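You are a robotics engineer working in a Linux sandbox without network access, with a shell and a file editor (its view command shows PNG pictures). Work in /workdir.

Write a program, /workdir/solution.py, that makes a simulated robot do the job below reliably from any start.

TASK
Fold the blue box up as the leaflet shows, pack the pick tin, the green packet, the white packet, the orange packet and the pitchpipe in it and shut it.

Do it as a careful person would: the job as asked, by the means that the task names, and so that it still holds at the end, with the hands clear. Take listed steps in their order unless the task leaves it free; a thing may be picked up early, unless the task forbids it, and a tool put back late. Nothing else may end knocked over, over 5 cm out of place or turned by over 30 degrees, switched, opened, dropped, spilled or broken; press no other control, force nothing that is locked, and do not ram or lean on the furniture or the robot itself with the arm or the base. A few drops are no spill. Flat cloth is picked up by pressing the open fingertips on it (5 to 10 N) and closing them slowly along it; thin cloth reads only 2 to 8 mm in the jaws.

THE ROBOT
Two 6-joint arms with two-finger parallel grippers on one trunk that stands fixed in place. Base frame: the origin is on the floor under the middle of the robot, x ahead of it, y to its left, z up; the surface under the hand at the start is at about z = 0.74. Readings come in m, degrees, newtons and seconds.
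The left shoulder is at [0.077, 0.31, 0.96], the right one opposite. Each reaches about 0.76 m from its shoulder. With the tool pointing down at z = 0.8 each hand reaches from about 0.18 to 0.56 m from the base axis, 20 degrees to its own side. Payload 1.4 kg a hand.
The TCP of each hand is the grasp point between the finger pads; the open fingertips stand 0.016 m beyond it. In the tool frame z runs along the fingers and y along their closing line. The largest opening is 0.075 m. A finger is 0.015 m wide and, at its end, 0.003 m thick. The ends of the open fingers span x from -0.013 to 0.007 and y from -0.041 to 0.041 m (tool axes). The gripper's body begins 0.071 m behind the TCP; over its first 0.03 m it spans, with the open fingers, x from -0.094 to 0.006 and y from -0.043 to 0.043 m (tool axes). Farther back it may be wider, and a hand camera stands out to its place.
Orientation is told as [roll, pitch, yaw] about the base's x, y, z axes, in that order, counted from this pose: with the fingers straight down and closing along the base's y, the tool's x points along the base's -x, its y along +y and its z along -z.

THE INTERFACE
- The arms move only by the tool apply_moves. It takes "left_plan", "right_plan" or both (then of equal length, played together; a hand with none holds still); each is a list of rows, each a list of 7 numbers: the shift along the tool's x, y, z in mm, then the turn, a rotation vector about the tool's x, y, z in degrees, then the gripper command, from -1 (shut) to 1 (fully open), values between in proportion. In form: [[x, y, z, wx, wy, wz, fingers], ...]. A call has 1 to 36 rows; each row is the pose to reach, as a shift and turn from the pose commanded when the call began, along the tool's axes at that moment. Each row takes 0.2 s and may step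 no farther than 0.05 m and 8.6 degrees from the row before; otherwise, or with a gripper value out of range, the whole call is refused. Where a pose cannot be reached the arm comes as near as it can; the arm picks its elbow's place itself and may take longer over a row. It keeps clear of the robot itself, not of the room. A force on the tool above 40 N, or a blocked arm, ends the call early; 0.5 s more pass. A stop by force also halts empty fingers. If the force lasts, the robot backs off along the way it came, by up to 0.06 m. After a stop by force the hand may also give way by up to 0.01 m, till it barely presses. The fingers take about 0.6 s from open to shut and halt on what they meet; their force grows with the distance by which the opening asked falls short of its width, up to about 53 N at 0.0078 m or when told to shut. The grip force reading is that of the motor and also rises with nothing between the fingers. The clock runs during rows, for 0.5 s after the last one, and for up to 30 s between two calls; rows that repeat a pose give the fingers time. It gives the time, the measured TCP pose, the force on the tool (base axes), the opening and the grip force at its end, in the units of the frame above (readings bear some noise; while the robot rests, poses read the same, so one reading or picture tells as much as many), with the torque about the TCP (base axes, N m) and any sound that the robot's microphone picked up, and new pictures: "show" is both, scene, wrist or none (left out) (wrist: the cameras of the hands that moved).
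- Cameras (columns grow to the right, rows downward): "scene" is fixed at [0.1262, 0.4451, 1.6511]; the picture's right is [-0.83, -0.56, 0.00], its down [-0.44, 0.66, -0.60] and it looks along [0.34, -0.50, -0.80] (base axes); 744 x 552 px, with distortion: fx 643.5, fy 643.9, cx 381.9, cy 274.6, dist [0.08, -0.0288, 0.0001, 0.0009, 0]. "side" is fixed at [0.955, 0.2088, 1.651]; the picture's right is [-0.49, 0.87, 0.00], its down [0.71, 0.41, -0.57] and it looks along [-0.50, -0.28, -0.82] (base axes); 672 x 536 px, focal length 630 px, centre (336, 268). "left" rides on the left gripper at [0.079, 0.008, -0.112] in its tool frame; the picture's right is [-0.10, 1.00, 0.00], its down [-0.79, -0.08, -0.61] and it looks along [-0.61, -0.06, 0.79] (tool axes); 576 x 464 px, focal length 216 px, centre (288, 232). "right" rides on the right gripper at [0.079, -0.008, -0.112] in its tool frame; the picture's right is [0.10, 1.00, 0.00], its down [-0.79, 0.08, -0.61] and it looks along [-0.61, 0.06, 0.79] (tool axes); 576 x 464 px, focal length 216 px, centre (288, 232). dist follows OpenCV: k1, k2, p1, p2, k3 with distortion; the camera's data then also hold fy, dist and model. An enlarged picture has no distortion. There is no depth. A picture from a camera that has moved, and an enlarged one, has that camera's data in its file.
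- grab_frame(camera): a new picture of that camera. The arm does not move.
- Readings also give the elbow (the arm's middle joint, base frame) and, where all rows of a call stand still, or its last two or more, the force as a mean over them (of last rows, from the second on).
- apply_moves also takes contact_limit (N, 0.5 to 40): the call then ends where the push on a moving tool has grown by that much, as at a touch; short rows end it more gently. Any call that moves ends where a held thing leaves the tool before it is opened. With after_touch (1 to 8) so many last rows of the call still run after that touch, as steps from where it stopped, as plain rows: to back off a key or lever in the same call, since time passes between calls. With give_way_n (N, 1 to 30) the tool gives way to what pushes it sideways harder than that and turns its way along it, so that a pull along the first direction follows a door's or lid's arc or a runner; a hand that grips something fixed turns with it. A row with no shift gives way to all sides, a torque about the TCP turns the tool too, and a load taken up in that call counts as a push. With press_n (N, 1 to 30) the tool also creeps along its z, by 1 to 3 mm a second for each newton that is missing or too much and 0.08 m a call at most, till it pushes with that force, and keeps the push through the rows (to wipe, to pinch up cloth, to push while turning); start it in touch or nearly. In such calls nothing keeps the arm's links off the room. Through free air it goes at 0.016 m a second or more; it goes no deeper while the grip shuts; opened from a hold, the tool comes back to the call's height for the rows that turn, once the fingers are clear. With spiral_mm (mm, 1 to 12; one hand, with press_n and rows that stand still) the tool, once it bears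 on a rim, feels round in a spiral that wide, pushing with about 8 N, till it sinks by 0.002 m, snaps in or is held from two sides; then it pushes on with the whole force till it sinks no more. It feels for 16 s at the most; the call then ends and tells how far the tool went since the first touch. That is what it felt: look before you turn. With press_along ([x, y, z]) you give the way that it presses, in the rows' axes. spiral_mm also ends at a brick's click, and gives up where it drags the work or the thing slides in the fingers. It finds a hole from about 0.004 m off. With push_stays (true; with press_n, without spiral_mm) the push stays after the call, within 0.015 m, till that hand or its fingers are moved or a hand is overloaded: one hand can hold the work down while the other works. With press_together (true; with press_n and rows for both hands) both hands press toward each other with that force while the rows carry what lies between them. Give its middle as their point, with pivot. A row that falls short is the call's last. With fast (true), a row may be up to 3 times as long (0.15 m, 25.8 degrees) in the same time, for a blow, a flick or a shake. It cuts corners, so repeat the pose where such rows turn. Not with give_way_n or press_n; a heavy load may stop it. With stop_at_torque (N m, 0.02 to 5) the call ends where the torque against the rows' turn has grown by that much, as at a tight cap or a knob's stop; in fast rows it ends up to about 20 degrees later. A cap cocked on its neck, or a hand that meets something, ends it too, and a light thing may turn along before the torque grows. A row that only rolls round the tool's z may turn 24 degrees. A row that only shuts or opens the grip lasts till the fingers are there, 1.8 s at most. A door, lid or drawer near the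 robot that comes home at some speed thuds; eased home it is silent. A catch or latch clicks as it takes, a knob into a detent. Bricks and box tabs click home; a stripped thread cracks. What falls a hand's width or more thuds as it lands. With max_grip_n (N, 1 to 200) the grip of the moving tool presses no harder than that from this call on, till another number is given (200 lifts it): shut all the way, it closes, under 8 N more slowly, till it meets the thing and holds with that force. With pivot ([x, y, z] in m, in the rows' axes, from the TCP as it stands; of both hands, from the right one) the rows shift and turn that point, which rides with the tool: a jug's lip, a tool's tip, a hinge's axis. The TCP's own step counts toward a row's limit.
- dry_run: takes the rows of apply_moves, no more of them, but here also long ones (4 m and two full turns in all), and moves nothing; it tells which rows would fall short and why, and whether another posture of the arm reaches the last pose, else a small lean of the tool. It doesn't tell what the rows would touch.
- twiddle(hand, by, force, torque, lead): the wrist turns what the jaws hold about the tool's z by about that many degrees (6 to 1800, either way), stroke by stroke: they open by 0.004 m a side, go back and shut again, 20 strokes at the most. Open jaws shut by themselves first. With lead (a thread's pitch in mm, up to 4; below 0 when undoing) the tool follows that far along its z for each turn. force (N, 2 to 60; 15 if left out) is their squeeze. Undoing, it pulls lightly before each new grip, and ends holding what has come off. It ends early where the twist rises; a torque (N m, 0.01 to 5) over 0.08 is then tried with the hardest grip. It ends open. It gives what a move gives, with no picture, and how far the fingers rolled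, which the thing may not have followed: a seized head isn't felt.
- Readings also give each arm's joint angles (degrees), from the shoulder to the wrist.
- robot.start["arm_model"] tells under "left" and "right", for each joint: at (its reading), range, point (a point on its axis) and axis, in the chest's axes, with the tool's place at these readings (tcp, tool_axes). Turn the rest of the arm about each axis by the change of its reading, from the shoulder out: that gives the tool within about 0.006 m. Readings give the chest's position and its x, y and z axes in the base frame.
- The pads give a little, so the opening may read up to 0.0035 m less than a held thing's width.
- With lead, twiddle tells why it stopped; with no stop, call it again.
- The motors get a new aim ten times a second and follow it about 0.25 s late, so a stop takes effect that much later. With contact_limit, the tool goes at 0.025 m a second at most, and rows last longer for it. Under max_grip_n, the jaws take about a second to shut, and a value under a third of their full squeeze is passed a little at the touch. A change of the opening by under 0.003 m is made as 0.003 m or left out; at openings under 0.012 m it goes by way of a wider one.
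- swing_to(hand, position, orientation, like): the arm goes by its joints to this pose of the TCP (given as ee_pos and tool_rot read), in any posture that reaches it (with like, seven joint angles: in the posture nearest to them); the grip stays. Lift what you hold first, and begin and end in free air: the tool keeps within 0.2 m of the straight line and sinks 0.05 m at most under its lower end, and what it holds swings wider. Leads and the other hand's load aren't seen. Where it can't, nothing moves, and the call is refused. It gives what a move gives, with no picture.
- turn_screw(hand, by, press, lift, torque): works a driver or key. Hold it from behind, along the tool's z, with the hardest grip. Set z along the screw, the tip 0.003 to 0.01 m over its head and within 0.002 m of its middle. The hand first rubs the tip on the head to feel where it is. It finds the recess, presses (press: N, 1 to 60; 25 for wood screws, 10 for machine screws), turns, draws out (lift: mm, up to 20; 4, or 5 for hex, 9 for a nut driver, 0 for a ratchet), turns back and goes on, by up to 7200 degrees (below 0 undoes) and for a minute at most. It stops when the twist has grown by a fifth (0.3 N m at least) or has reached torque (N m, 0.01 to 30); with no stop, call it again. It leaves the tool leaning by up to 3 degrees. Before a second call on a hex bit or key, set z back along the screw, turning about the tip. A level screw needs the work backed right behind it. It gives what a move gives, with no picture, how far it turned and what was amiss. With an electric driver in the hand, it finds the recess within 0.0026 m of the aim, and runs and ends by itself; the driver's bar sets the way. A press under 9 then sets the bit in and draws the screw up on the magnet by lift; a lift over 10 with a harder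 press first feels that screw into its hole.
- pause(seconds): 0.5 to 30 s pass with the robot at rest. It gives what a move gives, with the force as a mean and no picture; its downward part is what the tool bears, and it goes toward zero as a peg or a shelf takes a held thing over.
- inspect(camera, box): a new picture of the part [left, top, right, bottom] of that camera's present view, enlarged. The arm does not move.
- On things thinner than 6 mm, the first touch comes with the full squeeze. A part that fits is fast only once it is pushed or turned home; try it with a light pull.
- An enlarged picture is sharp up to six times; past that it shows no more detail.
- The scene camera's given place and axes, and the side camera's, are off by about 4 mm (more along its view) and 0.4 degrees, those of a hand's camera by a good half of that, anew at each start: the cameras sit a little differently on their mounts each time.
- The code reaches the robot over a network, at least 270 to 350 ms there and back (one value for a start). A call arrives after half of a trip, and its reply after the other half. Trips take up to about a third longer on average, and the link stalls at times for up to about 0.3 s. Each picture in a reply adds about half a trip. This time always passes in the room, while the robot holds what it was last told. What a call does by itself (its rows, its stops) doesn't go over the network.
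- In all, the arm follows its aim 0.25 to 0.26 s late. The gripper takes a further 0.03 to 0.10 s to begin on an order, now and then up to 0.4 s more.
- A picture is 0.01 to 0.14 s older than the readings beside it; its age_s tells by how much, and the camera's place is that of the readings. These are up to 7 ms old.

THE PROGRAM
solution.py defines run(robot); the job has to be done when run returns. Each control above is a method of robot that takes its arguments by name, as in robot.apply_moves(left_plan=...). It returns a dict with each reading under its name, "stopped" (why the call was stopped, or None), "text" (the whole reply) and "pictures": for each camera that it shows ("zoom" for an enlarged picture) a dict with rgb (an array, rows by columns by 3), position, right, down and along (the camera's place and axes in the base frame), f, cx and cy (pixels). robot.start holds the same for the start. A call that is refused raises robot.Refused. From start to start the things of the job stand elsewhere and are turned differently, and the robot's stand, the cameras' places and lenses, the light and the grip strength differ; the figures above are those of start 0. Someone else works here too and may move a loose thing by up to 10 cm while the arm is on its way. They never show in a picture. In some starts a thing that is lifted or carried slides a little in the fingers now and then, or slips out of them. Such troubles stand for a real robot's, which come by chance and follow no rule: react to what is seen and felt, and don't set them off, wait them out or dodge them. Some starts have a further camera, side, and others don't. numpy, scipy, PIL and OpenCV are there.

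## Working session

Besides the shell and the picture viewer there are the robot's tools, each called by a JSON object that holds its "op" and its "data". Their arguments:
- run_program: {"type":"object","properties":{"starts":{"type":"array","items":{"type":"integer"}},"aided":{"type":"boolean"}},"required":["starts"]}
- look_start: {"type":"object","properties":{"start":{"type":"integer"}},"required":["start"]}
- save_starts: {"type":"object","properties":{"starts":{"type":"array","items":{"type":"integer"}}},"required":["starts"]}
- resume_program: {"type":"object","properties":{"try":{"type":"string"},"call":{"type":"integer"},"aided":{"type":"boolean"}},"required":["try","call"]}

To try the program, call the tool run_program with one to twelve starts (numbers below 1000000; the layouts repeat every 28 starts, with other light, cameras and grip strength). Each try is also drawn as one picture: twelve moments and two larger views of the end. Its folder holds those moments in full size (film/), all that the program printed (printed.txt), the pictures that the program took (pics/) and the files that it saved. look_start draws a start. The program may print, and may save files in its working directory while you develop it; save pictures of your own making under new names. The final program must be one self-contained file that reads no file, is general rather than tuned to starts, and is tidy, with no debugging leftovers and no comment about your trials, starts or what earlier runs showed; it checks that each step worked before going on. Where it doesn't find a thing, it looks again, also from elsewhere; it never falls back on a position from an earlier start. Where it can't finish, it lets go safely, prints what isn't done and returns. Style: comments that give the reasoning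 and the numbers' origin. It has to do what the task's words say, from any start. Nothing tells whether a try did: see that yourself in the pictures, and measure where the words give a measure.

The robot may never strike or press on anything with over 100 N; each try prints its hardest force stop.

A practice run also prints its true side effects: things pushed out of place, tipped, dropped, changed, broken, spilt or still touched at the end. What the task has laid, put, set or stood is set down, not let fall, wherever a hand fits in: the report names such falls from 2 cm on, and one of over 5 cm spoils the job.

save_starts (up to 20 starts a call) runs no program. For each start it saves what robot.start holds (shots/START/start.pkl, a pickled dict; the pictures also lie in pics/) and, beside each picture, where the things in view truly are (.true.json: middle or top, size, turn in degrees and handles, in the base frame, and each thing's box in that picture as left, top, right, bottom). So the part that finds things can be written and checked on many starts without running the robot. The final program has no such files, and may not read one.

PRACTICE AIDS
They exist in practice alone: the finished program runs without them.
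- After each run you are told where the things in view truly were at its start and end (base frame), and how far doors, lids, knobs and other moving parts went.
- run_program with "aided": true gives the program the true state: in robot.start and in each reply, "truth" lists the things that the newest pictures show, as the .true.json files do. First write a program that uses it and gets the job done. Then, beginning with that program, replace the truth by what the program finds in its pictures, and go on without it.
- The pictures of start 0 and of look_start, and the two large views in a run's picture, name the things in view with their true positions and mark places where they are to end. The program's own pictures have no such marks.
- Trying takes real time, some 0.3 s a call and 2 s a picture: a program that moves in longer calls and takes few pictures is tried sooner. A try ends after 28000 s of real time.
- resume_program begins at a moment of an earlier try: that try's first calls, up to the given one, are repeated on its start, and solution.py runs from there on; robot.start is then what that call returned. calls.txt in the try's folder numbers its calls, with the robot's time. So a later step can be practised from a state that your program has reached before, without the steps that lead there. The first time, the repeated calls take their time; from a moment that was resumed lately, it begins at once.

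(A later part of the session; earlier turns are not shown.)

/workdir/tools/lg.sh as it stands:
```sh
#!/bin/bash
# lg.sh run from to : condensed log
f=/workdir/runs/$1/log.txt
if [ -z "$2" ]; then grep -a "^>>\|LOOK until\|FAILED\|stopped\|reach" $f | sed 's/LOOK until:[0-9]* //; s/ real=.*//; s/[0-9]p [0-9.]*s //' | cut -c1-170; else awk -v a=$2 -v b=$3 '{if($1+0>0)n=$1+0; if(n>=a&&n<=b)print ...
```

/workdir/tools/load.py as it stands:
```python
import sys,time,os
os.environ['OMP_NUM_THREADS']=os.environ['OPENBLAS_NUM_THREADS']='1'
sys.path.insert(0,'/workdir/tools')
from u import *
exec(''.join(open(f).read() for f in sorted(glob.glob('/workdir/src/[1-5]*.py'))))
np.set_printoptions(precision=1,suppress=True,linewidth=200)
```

```bash
cd /workdir && cat src/50_place.py
```

```text
# --------------------------------------------------------------------------- the workplace

# What stands around the table, as blocks in the frame at its front right corner (m), measured in
# views from above and made 8 mm larger for the error of that frame.
ROOM = [((0, 0, -0.05), (0.8, 0.7, -0.005)),  # the table itself, which the tips may come close to
        ((-0.1, -0.2, -0.7), (1, 0, 1)),  # the wall
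        ((0.03, 0.715, -0.7), (1, 1.5, 0.115)),  # the bench
        ((0.137, 0.67, 0.105), (0.193, 0.97, 0.195)),  # the brush that overhangs the bench
        ((0.53, 0.1, 0), (0.8, 0.65, 0.3))]  # the leaflet
PARKED = {'left': Tip((270, 420, 1020), yaw=-35), 'right': Tip((260, -270, 1000), yaw=25)}
# Where the fingers come down beside the flat blank, for its sides and for the lid's wings.
LANES = {'side': rectangle(-20, 45, -165, 165) * MM, 'wing': rectangle(95, 155, -165, 165) * MM}
# Pairs of points on the flat blank, far enough apart for two fingers to turn it against friction.
PRESS_POINTS = [((0, 112, CARD), (0, -112, CARD)), ((-95, 0, CARD), (150, 0, CARD)),
                ((-90, 108, CARD), (90, -108, CARD)), ((90, 108, CARD), (-90, -108, CARD))]
# How a thing is taken: the tip stands in `frame`, which lies under the thing's middle.
Grip = collections.namedtuple('Grip', 'hand tip frame across')


def distance_map(plan, outlines):
    """For each cell of a plan, how far it is from the nearest outline (m)."""
    return cv2.distanceTransform(np.uint8(plan.draw(outlines) < 0.3), cv2.DIST_L2, 5) * plan.cell


class Workplace:
    """What is known of the table, the box and the things, and the moves that all steps share."""

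    def __init__(self, robot):
        self.hands = Hands(robot)
        self.eyes = Eyes(robot, self.hands)
        self.table = self.box = None
        self.station = None  # the frame at which the box is to lie for the present step
        self.doubts = {}  # for each crease that has been worked since the last look: its range
        self.places = {}  # the frames of the things that lie on the table
        self.packed = {}  # and of those in the box, in its own frame

    # ---- moving

    def blocks(self, without=None):
        return ([BEAM] + [(self.table, *block) for block in ROOM] + self.box.blocks()
                + [thing.block(frame) for thing, frame in self.places.items() if thing != without])

    def go(self, step=30, turn=8, dwell=0.0, frame=None, **ways):
        self.hands.go(self.box.frame if frame is None else frame, ways, step, turn, dwell)

    def travel(self, frame=None, **goals):
        self.hands.travel(self.box.frame if frame is None else frame, goals, self.blocks())

    def travel_alone(self, frame=None, **goals):
        """Travel, and park a hand that has no goal where it is out of the way and of the picture."""
        frame = self.box.frame if frame is None else frame
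        self.travel(frame, **{h: goals.get(h) or PARKED[h].but(carry=inverse(frame)) for h in HANDS})

    def approach(self, **goals):
        """Bring the hands over their work, and see that the box is still there."""
        before = self.box.frame
        self.travel_alone(**goals)
        self.look()
        if self.misplaced():
            raise Trouble('the box has been moved')
        if gap(before, self.box.frame)[0] > 0.008:
            self.travel(**goals)

    def let_go(self):
        """Open the jaws a little where they are, and take the hands up."""
        for hand in HANDS:
            self.hands.aim[hand] = read_pose(self.hands.reply, hand)
            self.hands.grip(hand, min(OPEN, self.hands.width(hand) + 16))
        self.hands.rise(TABLE + 0.13)

    def until(self, what, done, attempt, tries=4):
        """Repeat an attempt until the pictures show that it has worked."""
        for _ in range(tries):
            if done():
                return
            try:
                self.settle()
                attempt()
            except Trouble as trouble:
                print(f'Could not {what} ({trouble}); looking again.')
                self.let_go()
            self.look(step_back=True)
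        if not done():
            raise Trouble(f'could not {what}')

    # ---- looking

    def angle(self, crease):
        return self.box.angles.get(crease, 0.0)

    def expect(self, creases):
        """Note what a move should do to some creases: (likely, least, most) for each."""
        self.box = self.box.folded({name: likely for name, (likely, _, _) in creases.items()})
        self.doubts.update({name: span for name, (_, *span) in creases.items()})

    def tour(self):
        """Views of the blank from postures like those of the work, spread over each joint's range."""
        middle = apply(self.box.frame, [0.058, 0, 0])
        frame = on_table(min(middle[0], 0.5), middle[1], heading(self.table))
        views = self.eyes.views(())
        for (x, y, z), (nod, tilt), yaw in (((-140, 150, 170), (12, 0), -25),
                                            ((-190, 112, 75), (-3, 8), -80),
                                            ((-70, 110, 75), (-12, 25), -35),
                                            ((40, 130, 90), (-28, 15), 0),
                                            ((-110, 140, 100), (0, 10), 15)):
            goals = {h: Tip((x, s * y, z), (nod, s * tilt), s * yaw) for h, s in SIGN.items()}
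            self.travel(frame, **goals)
            views += [self.eyes.view(hand) for hand in HANDS]
        return views + self.eyes.views(())

    def survey(self):
        """Find the table, the blank and the things, and learn the errors of cameras and joints."""
        self.hands.rise(1.04)
        self.hands.travel(np.eye(4), {'left': PARKED['left']}, [BEAM])
        for _ in range(3):
            views = self.eyes.views(())
            self.table, _ = find_table(views)
            self.box, _ = find_box(views, Box(on_table(0.45, 0), {}), 0.35, 180)
            views = self.tour()
            self.eyes.forget()
            self.box = self.eyes.fit(views, self.box, {}, (25, 18, 12, 8, 5, 3, 2), learn=True)
            # Had the blank been moved meanwhile, the views before and after would not both agree.
            if all(met > 0.7 * n - 20 for n, met in (agreement([v], self.box) for v in views)):
                break
        else:
            raise Trouble('could not find the flat blue box')
        self.table, _ = find_table(views)
        for thing in THINGS:
            self.find(thing, views, apply(self.table, [0.26, 0.35, 0]), 0.45)

    def look(self, step_back=False):
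        """Bring the box's place and creases up to date, if need be also from other places."""
        def fits(box):
            in_view, met = agreement(views, box)
            return met > max(60, 0.65 * in_view)

        for x, y, z in ((0, 0, 0), (-60, 170, 170), (-110, 120, 220)):
            if z and step_back:
                self.travel(**{h: Tip((x, s * y, z), yaw=-s * 35) for h, s in SIGN.items()})
            views = self.eyes.views([h for h in HANDS if z or self.hands.tip(h)[2, 3] < 0.98])
            box = self.eyes.track(views, self.box, self.doubts)
            if not fits(box):
                box = self.eyes.track(views, find_box(views, self.box, 0.15, 45)[0], self.doubts)
            if fits(box):
                self.box, self.doubts = box, {}
                return views
        raise Trouble('the box is not to be seen as it should be')

    def on_top(self, points, margin=0.0):
        """Which points lie on the table, this far within its edges and short of the leaflet."""
        x, y = np.moveaxis(apply(inverse(self.table), points)[..., :2], -1, 0)
        return (x > margin) & (x < 0.56 - margin) & (y > margin) & (y < 0.71 - margin)

    def find(self, thing, views, middle, span):
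        frame = find_thing(views, thing, middle, span, self.on_top)
        if frame is None:
            return False
        # Its two ends look alike, so it is taken to have turned the shorter way.
        before = heading(self.places.get(thing, frame))
        turn = 0 if thing.round else wrap(heading(frame) - before, 180)
        self.places[thing] = on_table(*frame[:2, 3], before + turn)
        return True

    def locate(self, thing, hand):
        """Look at a thing from where the hand is; if it is not there, look all over the table."""
        if thing in self.places:
            views = self.eyes.views([hand])
            if any(self.find(thing, views, self.places[thing][:3, 3], s) for s in (0.01, 0.15)):
                return
        views = []
        for x, y, yaw in ((0.1, 0.16, -20), (0.08, 0.2, 15), (0.22, 0.17, 0)):
            self.travel(self.table, **{h: Tip((x / MM, (0.35 + s * y) / MM, 190), (5, 0), s * yaw)
                                       for h, s in SIGN.items()})
            views += self.eyes.views(HANDS)
            if self.find(thing, views, apply(self.table, [0.26, 0.35, 0]), 0.45):
                return
        raise Trouble(f'the {thing.name} is not to be seen')

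    # ---- moving the things

    def has_room(self, hand, tips, margin, without=None):
        """Whether a hand reaches all these (tip, frame), with this much room around it."""
        blocks = self.blocks(without)
        for tip, frame in tips:
            q = self.hands.posture(hand, tip, frame)
            if q is None or distances(blocks, self.hands.body(hand, q, tip.width)).min() < margin:
                return False
        return True

    def grips(self, thing, frame, turns, leans):
        """The ways to take a thing that lies at this frame, with the hand turned and leaning so."""
        hands = sorted(HANDS, key=lambda h: np.linalg.norm(self.hands.chain[h].points[0] - frame[:3, 3]))
        for turn, hand, lean in itertools.product(turns, hands, leans):
            across, start = thing.size[abs(wrap(turn, 180)) < 45], frame @ pose(axes=rot_z(turn))
            width = min(across + 18 + abs(wrap(turn, 90)), OPEN)
            # The lowest corner of the fingers stays 4 mm off the table.
            tip = Tip((0, 0, 4 + np.abs(np.sin(np.radians(lean))) @ (6, width / 2)), lean, 0, width)
            if self.has_room(hand, [(tip, start), (tip.shifted(0, 0, 50), start)], 0.004, thing):
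                yield Grip(hand, tip, start, across)

    def can_carry(self, thing, grip, end, height, lowest):
        way = [(grip.tip.shifted(0, 0, z), end) for z in (lowest, height + 25)]
        way += [(grip.tip.shifted(0, 0, height), blend(end, grip.frame, k / 12)) for k in range(13)]
        return gap(grip.frame, end)[1] < 120 and self.has_room(grip.hand, way, 0.005, thing)

    def carry(self, thing, grip, end, height):
        """Take a thing and set it down with the grip's frame at `end`, lifted by `height` mm on the
        way. Nothing is taken where a closer look shows it elsewhere. Tells whether it was moved."""
        hand, tip, start, across = grip
        before = self.places[thing]
        self.travel_alone(start, **{hand: tip.shifted(0, 0, 50)})
        self.locate(thing, hand)
        shift, turn = gap(before, self.places[thing])
        if shift > 0.012 or turn > 15:
            return False
        start = self.places[thing] @ inverse(before) @ start
        self.go(frame=start, step=15, dwell=0.2, **{hand: [tip.shifted(0, 0, 35), tip]})
        self.hands.grip(hand, 0, 20)
        if not across - 6 < self.hands.width(hand) < tip.width - 6:
            raise Trouble(f'the jaws did not close on the {thing.name}')
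        across = self.hands.width(hand)
        held = tip.but(width=across, squeeze=True)
        self.go(frame=start, step=20, **{hand: [held.shifted(0, 0, height)]})
        self.go(frame=end, step=25, **{hand: [held.shifted(0, 0, height)]})
        self.go(frame=end, step=12, dwell=0.2, **{hand: [held.shifted(0, 0, 8), held.pressing(2)]})
        self.places[thing] = end @ inverse(start) @ self.places[thing]
        self.hands.opening[hand] = across + 8
        free = tip.but(width=across + 8)
        self.hands.go(end, {hand: [free]}, dwell=0.4, max_grip_n=200)
        self.go(frame=end, step=15, **{hand: [free.shifted(0, 0, 20), free.shifted(0, 0, height + 25)]})
        self.locate(thing, hand)
        return True

    def free_spots(self, thing, keep_out, near):
        """The 25 free points next to `near`, clear of `keep_out`, that lie on a straight way from
        a thing which passes the box's standing walls."""
        plan = Plan(self.places[thing][:3, 3], 0.3, 0.005)
        radius = np.linalg.norm(thing.footprint(), axis=1).max()
        others = [apply(frame, t.footprint()) for t, frame in self.places.items() if t != thing]
        good = self.on_top(plan.points, 0.065) & (distance_map(plan, others + keep_out) > radius + 0.02)
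        walls = distance_map(plan, [o for o in self.box.outlines() if o[:, 2].max() > TABLE + 0.02])
        for share in np.linspace(0.1, 1, 10):
            rows, columns = np.round(plan.half + share * (np.indices(walls.shape) - plan.half)).astype(int)
            good &= walls[rows, columns] > min(radius, walls[plan.half, plan.half] - 0.004)
        spots = plan.points[::4, ::4][good[::4, ::4]]
        return spots[np.argsort(np.linalg.norm(spots - near, axis=1))[:25]]

    def shift_thing(self, thing, goals):
        """Move a thing to the first of these frames that a hand can take it to. The pads also hold
        it when they meet its faces 30 degrees askew, which helps in tight places."""
        here, goals = self.places[thing], list(itertools.islice(goals, 16))
        turns = [0, 180, 90, 270] + [k + skew for skew in (15, -15, 30, -30) for k in (0, 180)]
        for tilt in (0, -9, 9):
            leans = [(nod, tilt) for nod in (-18, -8, -28, -38, -48, 5, 18)]
            for grip, goal in ((grip, goal) for grip in self.grips(thing, here, turns, leans) for goal in goals):
                end = goal @ inverse(here) @ grip.frame
                if self.can_carry(thing, grip, end, 25, 0):
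                    self.carry(thing, grip, end, 25)
                    return True
        return False

    def make_room(self, keep_out):
        """Put aside the things that lie within 8 mm of these outlines."""
        def in_the_way(thing):
            plan = Plan(self.places[thing][:3, 3], 0.06, 0.002)
            foot = plan.draw([apply(self.places[thing], thing.footprint(8))])
            return (foot * plan.draw(keep_out)).max() > 0.5

        for _, thing in itertools.product(range(3), list(self.places)):
            if in_the_way(thing):
                here = self.places[thing]
                spots = self.free_spots(thing, keep_out, here[:3, 3])
                self.shift_thing(thing, (pose(spot, here[:3, :3]) for spot in spots))

    # ---- moving the box

    def nodded(self, hand, tip, end):
        """The tip, nodded just enough for the hand to follow the box to this frame, or None."""
        frames = [blend(self.box.frame, end, share) for share in (0, 1, 0.5)]
        for nod in (*range(-10, -52, -8), 4):
            tip = tip.but(lean=(rot_z(tip.yaw) @ [nod, 0, 0])[:2])
            if (all(self.hands.posture(hand, tip, frame) is not None for frame in frames)
                    and self.has_room(hand, [(tip.shifted(0, 0, 40), frame) for frame in frames], 0.005)):
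                return tip
        return None

    def reach_for_box(self, tips):
        """Bring hands over the box. Tells whether it is still where it was."""
        before = self.box.frame
        self.travel_alone(**{h: tip.shifted(0, 0, 55) for h, tip in tips.items()})
        self.look()
        return gap(before, self.box.frame)[0] < 0.012

    def drag(self, end):
        """Press on the flat blank with both hands and take it along: the fingers grip card better
        than the table does. Its friction holds the soft arms back, so their aims run ahead by what
        the fingers still lack; before these lift, the aims are brought back to where they are."""
        def lag(hand):
            return (tips[hand].place - apply(inverse(end), self.hands.tip(hand)[:3, 3]) / MM) * [1, 1, 0]

        def presser(hand, point):
            x, y, _ = point - apply(inverse(halfway), self.hands.chain[hand].points[0]) / MM
            return self.nodded(hand, Tip(point, yaw=math.degrees(math.atan2(y, x))), end)

        halfway = blend(self.box.frame, end, 0.5)
        pairs = [np.array(pair)[::order] for pair in PRESS_POINTS for order in (1, -1)]
        for pair in sorted(pairs, key=lambda pair: unit(pair[1] - pair[0]) @ halfway[1, :3])[:3]:
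            tips = {hand: presser(hand, point) for hand, point in zip(HANDS, pair)}
            if all(tips.values()):
                break
        else:
            raise Trouble('the hands do not reach the blank')
        if not self.reach_for_box(tips):
            return
        self.go(step=12, **{h: [tip.shifted(0, 0, 12), tip, tip.pressing(9)] for h, tip in tips.items()})
        self.box, lead = Box(end, self.box.angles), {h: np.zeros(3) for h in HANDS}
        for _ in range(5):
            self.go(step=15, turn=5, **{h: [tips[h].shifted(*lead[h]).pressing(9)] for h in HANDS})
            if all(np.linalg.norm(lag(h)) < 4 for h in HANDS):
                break
            lead = {h: (lead[h] + 1.2 * lag(h)).clip(-25, 25) for h in HANDS}
        tips = {h: tips[h].shifted(*-lag(h)) for h in HANDS}
        self.go(**{h: [tip.pressing(9), tip, tip.shifted(0, 0, 8), tip.shifted(0, 0, 70)]
                   for h, tip in tips.items()})

    def tow(self, end):
        """Pinch a standing side and lead the box over the table by it."""
        for hand in HANDS[::-1]:
            pinch = self.nodded(hand, Tip((0, SIGN[hand] * 90, 18), width=44), end)
            if pinch and self.angle(hand + ' side') > 55:
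                break
        else:
            raise Trouble('no hand reaches a side of the box')
        if not self.reach_for_box({hand: pinch}):
            return
        shut = pinch.but(width=0).shifted(0, -SIGN[hand] * 3.5, 0)
        self.go(step=15, dwell=0.4, **{hand: [pinch, shut]})
        self.box = Box(end, self.box.angles)
        self.go(step=15, turn=5, dwell=0.4, **{hand: [shut.shifted(0, 0, 1)]})
        self.go(**{hand: [pinch, pinch.shifted(0, 0, 55)]})

    def misplaced(self, strictness=1.0):
        shift, turn = gap(self.box.frame, self.station)
        return max(shift / 0.022, turn / 8) * strictness > 1

    def settle(self, strictness=1.0):
        """Bring the box to its station, and the things out of its way."""
        for _ in range(8):
            if not self.misplaced(strictness):
                return
            strictness = 2.0
            # It is turned about a point near the blank's middle, where it sweeps least table.
            pivot = pose((0.05, 0, 0))
            start, goal = self.box.frame @ pivot, self.station @ pivot
            strokes = math.ceil(gap(start, goal)[1] / 50 + 0.01)
            way = [blend(start, goal, k / (10 * strokes)) @ inverse(pivot) for k in range(10 * strokes + 1)]
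            self.make_room([o for frame in way for o in Box(frame, self.box.angles).outlines()]
                           + self.work_area())
            standing = max(self.angle(h + ' side') for h in HANDS) > 55
            (self.tow if standing else self.drag)(way[10])
            self.look(step_back=True)
        raise Trouble('the box does not come to its place')

    def work_area(self):
        """The part of the table that the box and the fingers need at the station."""
        outlines = Box(self.station, self.box.angles).outlines()
        return outlines + [apply(self.station, lane) for panel, lane in LANES.items()
                           if min(self.angle(f'{h} {panel}') for h in HANDS) < 60]
```

```bash
cd /workdir && cat src/60_job.py
```

```text
# --------------------------------------------------------------------------- the job

# Card springs back: a crease that is held for 3 s comes to rest at about 0.58 of the angle at
# which it was held. So each one is folded well beyond where it is to stay.
DWELL = 3.0


def behind(panel, angles, x, y, lean, force=0.0, yaw=0.0):
    """Shut fingers that just touch a panel's outer face, with their ends over its point (x, y)."""
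    t = panel_poses(angles)[panel]
    tip = Tip(on_panel(panel, angles, x, y, 0), lean, yaw)
    face = apply(inverse(t) @ tip.pose(np.eye(4)), np.vstack([FINE_FACE, FINE_FACE * [1, -1, 1]]) * MM)
    depth = face[inside(PANELS[panel].outline, face[:, :2]), 2].max() / MM
    return tip.but(place=tip.place - t[:3, 2] * depth, push=force * t[:3, 2])


class Job(Workplace):
    """The leaflet's steps. Places are in mm in the box's frame; the right hand does most work."""

    def lay_out(self):
        """Put the blank where both hands reach all of it, with its lid away from the robot."""
        self.station = on_table(0.425, self.lane())
        self.make_room(self.work_area())
        self.settle(2.0)

    def lane(self):
        """The y at which the box is worked: between the table's middle, where there is most room,
        and 0.08 m to the right, where both hands reach best."""
        return (apply(self.table, [0.19, 0.355, 0])[1] - 0.08) / 2

    def prise(self, panel, edge, out, yaw, lean=(0, 0)):
        """Raise a flat panel by some 15 degrees, enough for a finger to get under it.

        One fingertip stands on the card within the crease and the other just beyond the free
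        edge. They squeeze lightly, and the hand rocks inward over the inner one."""
        out = np.array(out)

        def tip(rock, z, width=72):
            place = edge + out * (5 - 36 - width / 2)
            return Tip((*place, z), lean - rock * out, yaw, width, -int(np.sign(rot_z(yaw)[:2, 1] @ out)))

        self.approach(right=tip(0, 70))
        self.expect({panel: (14, 0, 40)})
        self.go(right=[tip(-5, 12)])
        self.go(step=8, right=[tip(-5, 4), tip(-5, 4).pressing(13)])
        self.hands.grip('right', 0, 15)
        width, rock = self.hands.width('right'), 0
        for more, dwell in ((15, 0), (30, 2)):
            if self.hands.width('right') > 36:  # else the finger has slid over the edge
                rock = more
                try:
                    self.go(turn=6, dwell=dwell, right=[tip(rock, 3, width).but(squeeze=True).pressing(22)])
                except Slipped:
                    break
        self.hands.opening['right'] = self.hands.width('right')
        self.hands.go(self.box.frame, {'right': [tip(rock, 10, width).but(width=72)]}, dwell=0.4,
                      max_grip_n=200)
        self.go(right=[tip(rock / 2, 70)])

    def hold(self, hand, tip, force):
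        """Press the box down with a hand that is over the place."""
        self.go(**{hand: [tip.shifted(0, 0, 15)]})
        self.go(step=8, **{hand: [tip, tip.pressing(force)]})

    def fold_up(self, panel, x, edge, nod, furthest, enough):
        """Fold a side or a wing, whose free edge lies at y = ±edge, until it rests at `enough`."""
        hand = panel.split()[0]

        def attempt():
            self.until(f'prise up the {panel}', lambda: self.angle(panel) > 8,
                       lambda: self.prise(panel, (x, SIGN[hand] * edge), (0, SIGN[hand]), 0, (nod, 0)))
            self.sweep(panel, hand, x, edge, nod, furthest)

        self.until(f'fold the {panel}', lambda: self.angle(panel) > enough, attempt)

    def sweep(self, panel, hand, x, edge, nod, furthest):
        """One hand presses the card to the table, and the other takes the raised panel over.

        The card's edge clings to a finger's flank and won't slide along it, so the tip follows an
        arc that keeps the edge 10 mm up the flank. The crease's resistance grows with its angle."""
        s, helper = SIGN[hand], OTHER[hand]

        def tip(angle):
            lean = np.interp(angle, (45, 85, 135, 160), (26, 23, 12, 10))
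            below = 10 * math.sin(math.radians(min(90, lean + angle)))
            touch = behind(panel, {panel: angle}, x, s * (edge - below), (nod, s * lean), angle / 16)
            return touch.but(place=np.maximum(touch.place, (-np.inf, -np.inf, 4)))

        now = self.angle(panel)
        entry, holder = tip(now).shifted(0, s * 12, 0), Tip((x, -s * 12, CARD), (nod - 4, -s * 27))
        self.approach(**{hand: entry.shifted(0, s * 10, 75), helper: holder.shifted(0, 0, 80)})
        self.expect({panel: (0.58 * furthest, 0, 120)})
        self.go(step=15, **{helper: [holder.shifted(0, 0, 35), holder, holder.pressing(22)],
                            hand: [entry.shifted(0, s * 5, 25)]})
        self.go(step=8, dwell=DWELL, **{hand: [entry, *map(tip, np.arange(now, furthest, 18)), tip(furthest)]})
        self.go(step=15, **{hand: [tip(furthest - 25).shifted(0, 0, 3), tip(furthest - 50).shifted(0, 0, 8),
                                   tip(80).shifted(0, s * 8, 20), tip(80).shifted(0, s * 20, 55)]})
        self.go(step=15, **{helper: [holder, holder.shifted(0, 0, 30), holder.shifted(0, 0, 85)]})

    # ---- 2: the sides

    def raise_sides(self):
        for side in HANDS:  # at 140 degrees their ears meet the flat end walls
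            self.fold_up(side + ' side', 0, 133.2, 0, 140, 62)

    # ---- 3: the ears

    def turn_ears(self):
        for side, (end, e) in itertools.product(HANDS, (('front', -1), ('back', 1))):
            panel = f'{side} {end} ear'
            self.until(f'fold the {panel} in', lambda: self.angle(panel) > 72,
                       lambda: self.turn_ear(panel, side, e))

    def turn_ear(self, panel, hand, e):
        """Take an ear round its crease (e: -1 in front, 1 behind) and squeeze it against its side,
        while the other hand holds the floor down. The finger starts low and leans out, so that it
        tips the ear's end up; else that end digs into the floor."""
        s, helper = SIGN[hand], OTHER[hand]

        def tip(angle, z, lean, force=0.0, radius=44 if e < 0 else 41):
            c, n = math.cos(math.radians(angle)), math.sin(math.radians(angle))
            nod = 16 if e > 0 else np.clip(8 + angle / 3, 5, 26)
            return Tip((e * (68 + radius * c), s * (89 - radius * n), z), (-nod, s * lean),
                       push=(-e * force * n, -s * force * c, 0))

        first, holder = tip(-22, 9, 30, radius=50), Tip((-35 if e < 0 else 0, -s * 28, CARD), (-5, -s * 26))
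        self.approach(**{hand: first.shifted(0, s * 15, 60), helper: holder.shifted(0, 0, 70)})
        self.expect({panel: (88, 0, 120), hand + ' side': (72, 50, 95)})
        self.hold(helper, holder, 22)
        self.go(**{hand: [first]})
        self.go(step=10, dwell=DWELL, **{hand: [
            tip(0, 9, 30), tip(20, 10, 30, 1.5), tip(40, 12, 30, 3), tip(60, 19, 24, 4),
            tip(80, 27, 16, 4), tip(100, 32, 8, 4), tip(118, 23, 0, 4), tip(135, 14, -2, 5, 38)]})
        self.go(step=15, **{hand: [tip(115, 12, 0), tip(90, 11, 8), tip(65, 11, 12), tip(45, 12, 15),
                                   tip(45, 75, 15)]})
        self.go(**{helper: [holder.shifted(0, 0, 20), holder.shifted(0, 0, 70)]})

    # ---- 4 and 5: the front wall, and the inner wall rolled over it

    def build_front(self):
        def rolled():
            return self.angle('front') > 80 and self.angle('top') + self.angle('inner') > 160

        def attempt():
            if not rolled():
                self.until('prise up the inner wall',
                           lambda: sum(map(self.angle, ('front', 'top', 'inner'))) > 6,
                           lambda: self.prise('inner', (-173.7, -47), (-1, 0), 90))
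            self.roll_front(rolled())

        self.hands.clicks = 0
        self.until('lock the front wall', lambda: rolled() and self.hands.clicks >= 2, attempt)

    def roll_front(self, rolled):
        """The left hand pinches the left side upright and presses the box down."""
        slope = 90 - self.angle('left side')
        slant = Tip((5, 87.5, 3), (-8, slope), 0, 34)
        pinch = Tip((5, 86.5, 3), (-8, 0))
        above = slant.shifted(0, 65 * math.tan(math.radians(slope)), 65)
        self.approach(left=above, right=self.wall_presser(-45).shifted(0, 0, 30) if rolled else
                      self.under_inner_wall()[0].shifted(0, 0, 75))
        self.go(left=[slant.shifted(0, 2, 10)])
        self.go(step=8, dwell=0.4, left=[pinch.but(width=16), pinch.but(width=10).pressing(14),
                                         pinch.pressing(14)])
        if not rolled:
            self.roll_inner_wall()
        # The tabs click home when the wall's top is pressed over them.
        for y in (-45, -15):
            if self.hands.clicks < 2:
                top = self.wall_presser(y)
                self.go(right=[top.shifted(0, 0, 25), top.shifted(0, 0, 7)])
                self.go(step=8, dwell=DWELL, right=[top.pressing(16)])
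                self.go(right=[top.shifted(0, 0, 10), top.shifted(0, 0, 25)])
        self.go(left=[pinch.but(width=30).shifted(0, 0, z) for z in (1, 70)])

    @staticmethod
    def wall_presser(y):
        return Tip((-65.5, y, 50), (-5, -22), 30)

    def under_inner_wall(self):
        """The way of a finger under the inner wall's prised-up edge, which it then lifts."""
        def tip(angle, radius, nod=-14, overlap=7):
            a = math.radians(angle)
            z = max(2.5, 1.5 + 48.4 * math.sin(a) - overlap)
            return Tip((-127.8 - radius * math.cos(a), -45, z), (nod, 0), 90, 0, -1)

        return [tip(10, 58), tip(10, 41), tip(20, 41), tip(35, 41, -18), tip(50, 41, -20, 9),
                tip(65, 41, -20, 11)]

    def roll_inner_wall(self):
        """One finger carries the inner wall up and over, which brings the front wall after it. The
        jaws open meanwhile, so that the other finger comes down outside the front wall."""
        def carried(front, curl, nod=-20, width=0, force=2, off=3.0, pull=0):
            top = max(curl / 4, curl - 90)
            place = on_panel('inner', {'front': front, 'top': top, 'inner': curl - top}, -160.3, -45, off)
            a = math.radians(front + curl)
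            return Tip(place, (nod, -8), 90, width, -1,
                       (force * math.sin(a) - pull, 0, min(0, force * math.cos(a))))

        def squeezed(z, width):  # the outer pad stays on the front wall's face
            return Tip((-73.5, -45, z), (0, -8), 90, width, 1)

        entry = self.under_inner_wall()
        self.expect({'front': (90, 0, 100), 'top': (80, 0, 100), 'inner': (98, 0, 110),
                     **{h + ' side': (90, 60, 95) for h in HANDS}})
        self.go(right=entry[:1])
        self.go(step=7, right=entry[1:])
        self.go(step=10, right=[carried(15, 55), carried(35, 55), carried(50, 55),
                                carried(65, 65, -18, 0, 3), carried(74, 80, -12, 20, 4)])
        self.go(step=8, right=[carried(78, 95, -8, 45, 6, 2, 3), carried(80, 105, -5, 55, 8, 2, 4),
                               carried(82, 118, -5, 55, 8, 2, 4), carried(84, 135, -3, 50, 7, 2, 2),
                               carried(88, 155, 0, 30, 3, 1)])
        # Squeezed low down, the tabs scrape over the floor and snap into its slots.
        self.go(step=6, right=[squeezed(20, 22), squeezed(8, 25)])
        try:
            for z, width in ((8, 21), (9, 17), (10, 13), (11, 9)):
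                self.go(step=6, dwell=0.4, right=[squeezed(z, width)])
        except Slipped:
            pass  # the robot takes the snap for something leaving its jaws
        astride = Tip((-68.5, -45, 10), (0, -8), 90)
        self.go(dwell=0.4, right=[astride])
        self.go(right=[astride.but(width=40), astride.but(width=40).shifted(0, -10, 70)])

    # ---- 6 and 7: the back wall, the flap and the wings

    def crease_back(self):
        self.until('crease the back wall', lambda: self.angle('back') > 28 and self.angle('floor') < 8,
                   self.roll_tray)

    def roll_tray(self):
        """The back wall lies flat between the floor and the lid, out of any finger's reach. So the
        tray is taken by its right side and stood on that wall, which makes the same fold. It is
        then put down nearer to the robot, where the hands reach the lid."""
        def about_crease(tilt, back=0.0, lift=1.0):
            return pose((-back * MM, 0, lift * MM)) @ turn_about(PANELS['floor'].point, (0, 1, 0), tilt)

        tilt = self.angle('floor') if self.angle('floor') > 8 else 0.0
        pinch = Tip((22, -86.5, 13), (-50, 0), carry=about_crease(tilt, lift=0))
        self.approach(right=pinch.but(width=30).shifted(0, 0, 70))
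        self.go(right=[pinch.but(width=30).shifted(0, 0, 4)])
        self.go(step=8, dwell=0.4, right=[pinch.but(width=16), pinch.but(width=8), pinch])

        edge = apply(self.table, [0, 0.355, 0])[0]
        self.station = on_table(max(0.35, edge + 0.08), self.lane() - 0.005, -5)
        # Upright, the hand leans 40 degrees outward and reaches only to x = 0.32, so the tray slides
        # toward the robot as it rolls; its crease stays 25 mm or more within the table's edge.
        slide = (self.station[0, 3] + 0.0715 - max(0.31, edge + 0.025)) / MM
        self.box = Box(self.station, self.box.angles)
        self.expect({'floor': (0, 0, 60), 'back': (38, 0, 60)})

        def rolled(tilt, lift=1.0):
            return pinch.but(carry=about_crease(tilt, slide * max(0, tilt - 8) / 82, lift))

        self.go(step=20, right=[rolled(max(tilt, 8), 3)])
        self.go(step=15, turn=6, dwell=DWELL, right=[rolled(t) for t in (20, 30, 45, 60, 75, 90) if t > tilt])
        self.go(step=15, turn=6, right=[rolled(75), rolled(60, 2), rolled(45, 3), rolled(20, 3),
                                        rolled(0, 2), rolled(0, 0)])
        free = pinch.but(width=24, carry=pose())
        self.go(right=[free, free.but(lean=(-35, 0)).shifted(0, 0, 20),
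                       free.but(lean=(-20, 0)).shifted(0, 0, 70)])

    def fold_flap(self):
        def attempt():
            self.crease_back()
            self.fork_flap()

        self.until('fold the flap', lambda: self.angle('flap') > 40 and self.angle('back') < 20, attempt)

    def fork_flap(self):
        """The raised lid is taken between the open jaws, one finger behind the flap and one on the
        lid's face. They shut as they lay the lid back, which folds the flap and flattens the back
        wall again, so that the wings can be pressed against the table."""
        def fork(back, nod, width, inward=25, force=0):
            a = math.radians(back)
            return Tip(on_panel('lid', {'back': back}, 251.5 - inward, -35, -CARD), (nod, -8), 90, width, 1,
                       (force * math.sin(a), 0, -force * math.cos(a)))

        def closing(back, nod, force=0):
            # The flap's end (38.4 mm from its crease) stays at the depth on the outer finger at
            # which it was caught, as it won't slide there.
            slope = math.radians(back + nod)
            share = min(1, (depth - 25 * math.sin(slope)) / 38.4)
            return fork(back, nod, max(25, 38.4 * math.sqrt(1 - share ** 2) + 25 * math.cos(slope) - 4),
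                        force=force)

        holder = Tip((-25, 20, CARD), (-14, 0), -20, 60)
        self.approach(left=holder.shifted(0, 0, 80),
                      right=fork(self.angle('back'), -17, 72, 29).shifted(-12, 0, 45))
        self.hold('left', holder, 20)
        back = self.angle('back')
        depth = 63 * math.sin(math.radians(back - 17))
        self.expect({'back': (10, 0, 45), 'flap': (52, 0, 80)})
        self.go(right=[fork(back, -17, 72, 29)])
        self.go(step=8, right=[closing(back, -17), closing(0.7 * back + 3.6, -20, 1),
                               closing(0.4 * back + 7.2, -24, 2), closing(12, -31, 3)])
        self.go(step=8, dwell=DWELL, right=[fork(10, -28, 8, 8, 2)])
        self.go(step=15, right=[fork(11, -28, 50, 15), fork(22, -25, 50, 15),
                                fork(22, -25, 50, 15).shifted(-20, 0, 50)])
        self.go(left=[holder.shifted(0, 0, 20), holder.shifted(0, 0, 80)])

    def fold_wings(self):
        for side in HANDS:
            self.fold_up(side + ' wing', 192, 120.3, -24, 160, 86)

    # ---- the things

    def pack(self):
        self.until('pack all five things', lambda: len(self.packed) == len(THINGS), self.pack_next, tries=20)

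    def pack_next(self):
        """Pack the first thing that can be taken to its slot; failing that, lay one so that it can."""
        waiting = [thing for thing in THINGS if thing not in self.packed]
        for thing in waiting:
            if thing not in self.places:
                self.locate(thing, 'right')
        for thing in waiting:
            if grip := self.packing_grip(thing, self.places[thing]):
                # It is carried just high enough to clear the walls.
                if self.carry(thing, grip, self.slot(thing), 58):
                    if gap(self.places[thing], self.slot(thing))[0] < 0.012:
                        self.packed[thing] = inverse(self.box.frame) @ self.places[thing]
                return
        for thing in waiting:
            if self.bring_near(thing):
                return
        raise Trouble('no hand can get at the rest')

    def bring_near(self, thing):
        """Lay a thing beside the box, turned for its slot; failing that, take it half the way."""
        def packable(goal):  # even if the thing ends a little off it
            return all(self.packing_grip(thing, goal @ pose(0.01 * off, rot_z(10 * off[0])))
                       for off in np.array([(0, 0, 0), (1, 1, 0), (-1, -1, 0)]))

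        here, outlines = self.places[thing], self.box.outlines()
        side = np.sign(apply(inverse(self.box.frame), here[:3, 3])[1])
        beside = apply(self.box.frame, [0.02, side * 0.18, 0])
        goals = (on_table(*spot[:2], thing.slot[2] + turn) for spot in self.free_spots(thing, outlines, beside)
                 for turn in (0, 180, 35, 215, -35, 145))
        halfway = (pose(spot, here[:3, :3]) for spot in self.free_spots(thing, outlines, (here[:3, 3] + beside) / 2))
        return self.shift_thing(thing, filter(packable, goals)) or self.shift_thing(thing, halfway)

    def slot(self, thing):
        x, y, _ = thing.slot
        return self.box.frame @ pose((x * MM, y * MM, CARD * MM))

    def packing_grip(self, thing, frame):
        """A grip that can take a thing from here to its slot, where the jaws close along y."""
        turns = range(0, 360, 30) if thing.round else (thing.slot[2], thing.slot[2] + 180)
        turns = [turn for turn in turns if abs(wrap(heading(frame) + turn)) < 110]
        for grip in self.grips(thing, frame, sorted(turns, key=lambda t: abs(wrap(heading(frame) + t))),
                               [(-18, 0), (-26, 0)]):
            if self.can_carry(thing, grip, self.slot(thing), 58, 58):
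                return grip
        return None

    # ---- 8: the lid

    def shut(self):
        self.until('shut the lid', lambda: self.angle('lid') > 85 and self.angle('back') > 80, self.close_lid, 1)

    def close_lid(self):
        def hook(back, lid, flap, nod):
            return behind('flap', {'back': back, 'lid': lid, 'flap': flap}, 267.5, -30, (nod, -18), yaw=90)

        def straddle(lid, flap, nod, force=0, width=None, y=-15, out=22):
            poses = panel_poses({'back': 90, 'lid': lid, 'flap': flap})
            place = apply(poses['flap'], np.array([251.5 + out, y, -1]) * MM) / MM
            tip = Tip(place, (nod, -18), 90, 0, 1, force * poses['flap'][:3, 2])
            across, normal = -tip.pose(np.eye(4))[:3, 1], poses['lid'][:3, 2]
            on_lid = apply(poses['lid'], np.array([200, y, -1]) * MM) / MM
            return tip.but(width=width or (on_lid - place) @ normal / (across @ normal))

        def rear(lid, nod):
            return Tip(on_panel('lid', {'back': 90, 'lid': lid}, 229.5, -15, 1), (nod, -18), 90, width, -1)

        flap = self.angle('flap')
        way = [hook(self.angle('back') + 2, 0, flap + 2, -24), hook(30, 8, flap + 6, -24),
               hook(50, 18, flap + 8, -24), hook(70, 25, 62, -24), hook(85, 30, 64, -26),
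               hook(90, 42, 66, -30), hook(90, 52, 68, -32)]
        holder = Tip((-68, 55, 51), (-33, 40), -80)
        self.approach(left=holder.shifted(0, 0, 30), right=way[0].shifted(8, 0, 50))
        self.go(step=8, left=[holder, holder.pressing(10)],
                right=[way[0].shifted(12, 0, 20), way[0].shifted(8, 0, 0)])
        self.expect({'back': (90, 0, 95), 'lid': (55, 0, 95), 'flap': (58, 40, 80)})
        self.go(step=15, right=way)
        self.go(step=15, left=[holder, holder.shifted(-8, 8, 15), holder.shifted(-10, 70, 35)])
        self.go(step=8, right=[hook(90, 59, 70, -34)])
        self.look()

        anchor = Tip((87, 0, 0), (-9, 30), 0, 55, 1)
        self.go(left=[Tip((0, 150, 90), (-15, 35), -40, 30), Tip((105, 110, 80), (-6, 30), 0, 50),
                      anchor.shifted(15, 30, 60), anchor.shifted(10, 0, 20)])
        self.go(step=6, left=[anchor.shifted(1, 0, 8), anchor, anchor.pressing(15)])
        width = straddle(65, 106, -33).width
        self.go(step=6, right=[straddle(58, 70, -33, 0, width, -25, 18)])
        self.go(step=6, right=[straddle(lid, flap, -33, force, width) for lid, flap, force in
                               ((61, 85, 1), (64, 98, 2), (65, 106, 3), (65, 106, 6), (65, 106, 9))])
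        self.expect({'lid': (67, 50, 80), 'flap': (90, 60, 115)})
        self.look()
        self.go(step=6, right=[straddle(lid, 106, 32 - lid, 9) for lid in (70, 75, 79)])
        self.expect({'lid': (76, 50, 90), 'flap': (104, 60, 115)})
        self.look()
        self.go(step=15, left=[anchor.shifted(3, 0, 5), anchor.shifted(10, 10, 20),
                               anchor.shifted(15, 60, 60), Tip((100, 130, 90), (-10, 20), 0, 50)])
        self.go(step=6, right=[rear(80, -25), rear(81, -8)])
        self.go(step=6, dwell=DWELL, right=[rear(86, 0), rear(90, 0).pressing(8)])
        self.expect({'back': (88, 0, 95), 'lid': (92, 0, 95), 'flap': (88, 40, 100)})
        self.go(step=15, right=[rear(90, 0).shifted(0, 0, 10), rear(90, 0).shifted(0, -30, 80)])

    def steps(self):
        return [self.survey, self.lay_out, self.raise_sides, self.turn_ears, self.build_front,
                self.crease_back, self.fold_flap, self.fold_wings, self.pack, self.shut, self.travel_alone]


def run(robot):
    job = Job(robot)
    for step in job.steps():
        try:
            step()
        except Trouble as trouble:
            print(f'Not done: {trouble}.')
            job.let_go()
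            return
    print('The box is folded, packed and shut.')
```

```bash
cd /workdir && ls runs | tail -8; tools/lg.sh 063_start4; cat tools/dumps.py; cat tools/fake.py
```

```text
061_start1
062_start1
062_start10
062_start2
062_start4
063_start10
063_start2
063_start4
>> END survey call 23 t=27
24 reach_for_box:1229 l(-1,111,59)w0F(-2,2,0) r(-2,-113,59)w0F(-1,-1,1) box(0,-0,1)-0/0 
28 LOOK reach_for_box:1230 1009/968 e(0,-0)-0.3
>> END lay_out call 39 t=49
52 575/554 e(2,-2)0.3 ls:3(0)
66 618/612 e(1,-1)-0.1 ls:15(14)
80 900/847 e(0,1)-0.3 ls:77(79)
94 689/674 e(1,-0)-0.3 rs:11(11)
108 922/837 e(0,1)-0.2 rs:77(78)
>> END raise_sides call 108 t=180
123 938/901 e(-0,0)-0.3 ls:75(76) lfe:90(90)
138 820/761 e(1,1)-0.4 ls:72(71) lbe:91(91)
153 937/881 e(0,1)-0.2 rs:73(74) rfe:88(89)
168 900/816 e(-0,0)-0.2 rs:69(72) rbe:94(93)
>> END turn_ears call 168 t=282
182 637/572 e(0,1)0.2 inner:2(0)
196 628/580 e(-0,1)0.3 inner:10(10)
212 roll_inner_wall:1526 l(6,84,3)w2F(-2,1,3) r(-63,-45,11)w8F(1,0,0) box(2,-1,1)0/0 inner:108 stopped in row 3 (right hand): the held thing left the tool; the commanded 
222 909/841 e(-0,-0)-0.1 front:88(89) top:76(80) inner:15(98) ls:90(89) rs:89(89)
223 reach_for_box:1229 r(-2,-90,75)w45F(-3,0,0) box(-0,-0,1)-0/0 
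226 LOOK reach_for_box:1230 739/641 e(-0,0)-0.2 inner:15(98)
255 916/804 e(0,1)-0.5 front:88(89) top:78(80) inner:100(98) ls:91(91) rs:90(89)
>> END build_front call 255 t=442
268 590/523 e(0,0)0.4 floor:0(0) back:35(34)
>> END crease_back call 268 t=474
284 893/828 e(0,0)0.3 back:15(34) flap:7(9)
285 roll_tray:1548 l(-7,52,122)w57F(3,-3,0) r(219,-36,121)w50F(3,2,0) box(0,0,1)0/0 back:17 right hand out of reach, approached as far as the arm can: row 3 (row 3: the a
>> Could not crease the back wall (out of reach); looking again.
292 929/848 e(0,0)0.4
293 roll_tray:1548 r(219,-36,123)w63F(5,2,-1) box(0,0,1)0/0 right hand out of reach, approached as far as the arm can: row 2 (row 2: the arm would meet the othe
>> Could not crease the back wall (out of reach); looking again.
300 854/808 e(0,0)0.3
313 586/517 e(-0,0)0.3 floor:0(0) back:38(38)
329 913/842 e(-0,1)0.1 back:11(10) flap:51(51)
>> END fold_flap call 329 t=584
341 434/400 e(0,-2)-0.3 lw:1(0)
353 414/380 e(0,-2)0.4 lw:1(0)
365 410/383 e(0,-2)0.4 lw:1(0)
378 398/380 e(1,-2)-0.3 lw:4(3)
>> Could not fold the left wing (could not prise up the left wing); looking again.
384 426/408 e(1,-2)-0.3
398 375/357 e(0,-2)-0.6 lw:19(18)
>> Could not fold the left wing (the box has been moved); looking again.
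410 462/445 e(-0,0)-0.6 ls:96(90)
411 reach_for_box:1229 r(2,-87,72)w44F(2,0,-1) box(-0,0,1)-1/0 
414 LOOK reach_for_box:1230 661/605 e(0,-0)-0.2
434 436/401 e(1,1)-0.3 lw:96(98)
448 508/479 e(0,-1)-0.2 rw:15(14)
462 592/545 e(-0,1)-0.2 rw:92(93)
>> END fold_wings call 462 t=812
>> Could not pack all five things (the left hand does not reach [0.5 0.2 0.8]); looking again.
472 161/153 e(-0,2)-0.1
489 657/606 e(-1,2)-0.1
506 623/573 e(-0,-0)0.2
523 538/492 e(-0,1)0.0
540 508/415 e(-1,1)0.2
563 817/720 e(-0,1)0.1
570 303/286 e(-1,1)0.1
587 512/463 e(-0,1)0.1
604 672/602 e(-1,1)0.2
>> Could not pack all five things (no hand can get at the rest); looking again.
610 698/604 e(-1,1)0.2
>> Could not pack all five things (no hand can get at the rest); looking again.
616 699/617 e(-1,1)0.2
>> Could not pack all five things (no hand can get at the rest); looking again.
622 701/622 e(-1,1)0.2 lbe:97(91)
>> Could not pack all five things (no hand can get at the rest); looking again.
628 701/614 e(-1,1)0.2 lbe:98(91)
>> Could not pack all five things (no hand can get at the rest); looking again.
634 702/616 e(-1,1)0.2 lbe:98(91)
>> Could not pack all five things (no hand can get at the rest); looking again.
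640 702/614 e(-1,1)0.2 lbe:98(91)
>> Could not pack all five things (no hand can get at the rest); looking again.
646 696/615 e(-1,1)0.2 top:74(80) lbe:98(91)
>> Could not pack all five things (no hand can get at the rest); looking again.
652 692/615 e(-1,1)0.2 top:74(80) lbe:98(91)
>> Could not pack all five things (no hand can get at the rest); looking again.
658 697/614 e(-1,1)0.2 top:73(80) lbe:99(91)
>> Could not pack all five things (no hand can get at the rest); looking again.
664 696/615 e(-1,1)0.2 top:73(80) lbe:99(91)
>> Could not pack all five things (no hand can get at the rest); looking again.
670 695/613 e(-1,1)0.2 top:72(80) lbe:99(91)
>> NOT DONE pack: could not pack all five things
exec(open('/workdir/tools/load.py').read().replace('[1-5]','[1-6]'))
class Stub:
    def __init__(s,d):
        s.start={**d['pics'][0][1],**d['model']}; s.start['pictures']={c:0 for c in d['mount']}
def load(f):
    d=pickle.load(open(f,'rb')); R=Stub(d); W=Job(R); W.eyes.mount=d['mount']; W.hands.offset=d['offset']; views=[]
    for c,r in d['pics']:
        p=dict(r['pictures'][c]); p['rgb']=cv2.imdecode(p['rgb'],1); W.hands.reply=r
        R.grab_frame=lambda camera:{'pictures':{c:p}}
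        v=W.eyes.view(c); v.rgb=p['rgb']; views.append(v)
    W.box=Box(*d['result']); W.table=d.get('table')
    return d,W,views
def overlay(v,box,k=1,colour=(255,255,0)):
    im=cv2.resize(v.rgb,None,fx=k,fy=k,interpolation=cv2.INTER_CUBIC)
    for o in box.outlines():
        pts=np.vstack([np.linspace(a,b,8) for a,b in zip(o,np.roll(o,-1,0))]); loc=apply(inverse(v.pose),pts); uv=((v.pixels(loc)+.5)*k-.5)
        for i in range(len(uv)-1):
            if loc[i,2]>.02 and loc[i+1,2]>.02: cv2.line(im,tuple(np.int32(uv[i]*16)),tuple(np.int32(uv[i+1]*16)),colour,1,cv2.LINE_AA,4)
    return im[:,:,::-1].copy()
"""kinematic stand-in: runs the whole job with perfect sight; reports reach and clearance"""
exec(open('/workdir/tools/load.py').read().replace('[1-5]','[1-6]'))
OX={2:.05,3:.05,23:.05,26:.05,1:-.05,9:-.05,14:-.05,17:-.05,27:-.05}
OY={**{i:-.05 for i in(1,2,9,11,14,15,25,26)},**{i:-.1 for i in (7,8,13,27)}}
def table(i): i%=28; return on_table(.24+OX.get(i,0),-.435+OY.get(i,0)) if i!=20 else on_table(.55,-.14,44.5)
class Fake:
    class Refused(Exception): pass
    def __init__(s,i):
        s.st=pickle.load(open(f'/workdir/shots/{i}/start.pkl','rb')); s.ch={h:Chain(s.st,h) for h in HANDS}
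        s.T={h:read_pose(s.st,h) for h in HANDS}; s.q={h:np.array(s.st[h+'_joint angles'])[Chain.USED] for h in HANDS}; s.w={h:75 for h in HANDS}
        s.t=0; s.job=None; s.held={}; s.start=s.reply(); s.m={}; s.calls=0
    def reply(s):
        r=dict(s.st); r.update(stopped=None,text='click click',clock=s.t)
        for h in HANDS:
            r[h+'_ee_pos']=s.T[h][:3,3]; r[h+'_tool_rot']=Rotation.from_matrix(s.T[h][:3,:3]@TOOL_DOWN).as_euler('xyz',degrees=True)
            q=np.zeros(7); q[Chain.USED]=s.q[h]; r[h+'_joint angles']=q; r[h+'_grip_width']=max(s.w[h],s.held.get(h,0))*MM
        return r
    def note(s,k,v):
        f=sys._getframe(); names=[]
        while f: names.append(f.f_code.co_name); f=f.f_back
        names=[n for n in names if n not in('note','np2','check','apply_moves','play','go','<lambda>','until','attempt','<module>','main','hold','approach','grip','travel_alone')]
        names+=['end','end']; key=(names[1]+'*' if names[0]=='travel' and names[1]!='travel' else names[2]+'*' if names[0]=='travel' else names[0],k)
        s.m[key]=min(s.m.get(key,999),v)
    def check(s):
        J=s.job
        if J is None or J.table is None: return
        B={h:J.hands.body(h,s.q[h],s.w[h]) for h in HANDS}; A=np.vstack(list(B.values())); l,r=B.values()
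        s.note('hands',(cdist(l[:,:3],r[:,:3])-l[:,3:]-r[:,3]).min()*1000)
        s.note('beam',distances([BEAM],A).min()*1000+10)
        for n,b in zip(('wall','bench','brush','leaflet'),ROOM[1:]): s.note(n,distances([(J.table,*b)],A).min()*1000)
        s.note('table',distances([(J.table,*ROOM[0])],A[A[:,3]>0.0115]).min()*1000+5)
    def apply_moves(s,**kw):
        T0=dict(s.T); n=len(kw.get('left_plan') or kw['right_plan']); s.calls+=1
        for k in range(n):
            ch=False
            for h in HANDS:
                if h+'_plan' in kw:
                    r=kw[h+'_plan'][k]; T=T0[h]@pose(np.array(r[:3])*MM,rot_vec(r[3:6])); g=gap(T,s.T[h])
                    assert g[0]<0.05 and g[1]<8.6,g
                    s.T[h]=T; s.w[h]=(r[6]+1)*37.5; q0=s.q[h]; s.q[h],ok=s.ch[h].solve(T,s.q[h],0)
                    if not ok: s.note('joint '+h,-1)
                    if 'max_grip_n' in kw: s.held[h]={15:66,200:0}.get(kw['max_grip_n'],getattr(s,'across',0))
                    ch|=g[0]>1e-5 or g[1]>1e-3
            if ch: s.check()
        s.t+=n*.2+.9
        return s.reply()
class FakeJob(Job):
    def look(s,step_back=False): s.doubts={}; s.nlooks=getattr(s,'nlooks',0)+1
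    def locate(s,thing,hand): pass
    def carry(s,thing,grip,end,height): s.hands.robot.across=grip.across; return super().carry(thing,grip,end,height)
    def shift_thing(s,thing,spots):
        a=s.places[thing]; ok=super().shift_thing(thing,spots); s.log.append(f'{thing.name[:5]}:{gap(a,s.places[thing])[0]*1000:.0f}' if ok else thing.name[:5]+':NO'); s.log=list(dict.fromkeys(s.log)); return ok
    def survey(s):
        s.hands.rise(1.04); s.hands.travel(np.eye(4), {'left': PARKED['left']}, [BEAM]); t=truth(s.i); s.log=[]
        s.table=table(s.i); b=t['blue box']; s.box=Box(on_table(*b['centre'][:2],b['yaw']+90),{})
        s.eyes.views=lambda h:[]; s.eyes.view=lambda h:None; s.tour()
        s.places={th:on_table(*t[th.name]['centre'][:2],t[th.name]['yaw']) for th in THINGS}
_np=Hands.needed_posture
def np2(s,hand,tip,frame,ease):
    if ease==12 and s.posture(hand,tip,frame) is None: s.robot.note('ease '+hand,-next((e for e in (3,6,9,12) if s.posture(hand,tip,frame,e) is not None),99))
    return _np(s,hand,tip,frame,ease)
Hands.needed_posture=np2
import builtins
def print(*a):
    if not str(a[0]).startswith('Could not'): builtins.print(*a,flush=True)
def main(i,lim=dict(hands=3,beam=5,wall=8,bench=8,brush=8,leaflet=8,table=8)):
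    f=Fake(i); J=FakeJob(f); J.i=i; f.job=J; t0=time.time()
    for st in J.steps():
        try: st()
        except Trouble as e:
            print('  FAIL',st.__name__,e)
            for t in THINGS:
                if t not in J.packed and st.__name__=='pack': F=J.places[t]; print('   ',t.name,F[:2,3]*1000,(inverse(J.table)@F)[:2,3]*1000,round(heading(F)),[(g.hand[0],round(heading(g.frame)),g.tip.lean[0],g.across) for g in J.grips(t,F,range(0,360,15),[(n,k) for n in (-48,-38,-28,-18,-8,5,18) for k in (0,9,-9)])][:8])
            break
    sys.stdout.reconfigure(line_buffering=True); print(i,OX.get(i,0),OY.get(i,0),f'{f.t:.0f}s {f.calls} calls {J.nlooks} looks cpu {time.time()-t0:.0f}',' '.join(J.log),'|',' '.join(f'{a}/{k}:{v:.0f}' for (a,k),v in f.m.items() if v<lim.get(k,-3)))
if __name__=='__main__':
    for i in eval(sys.argv[1]): main(i)
```

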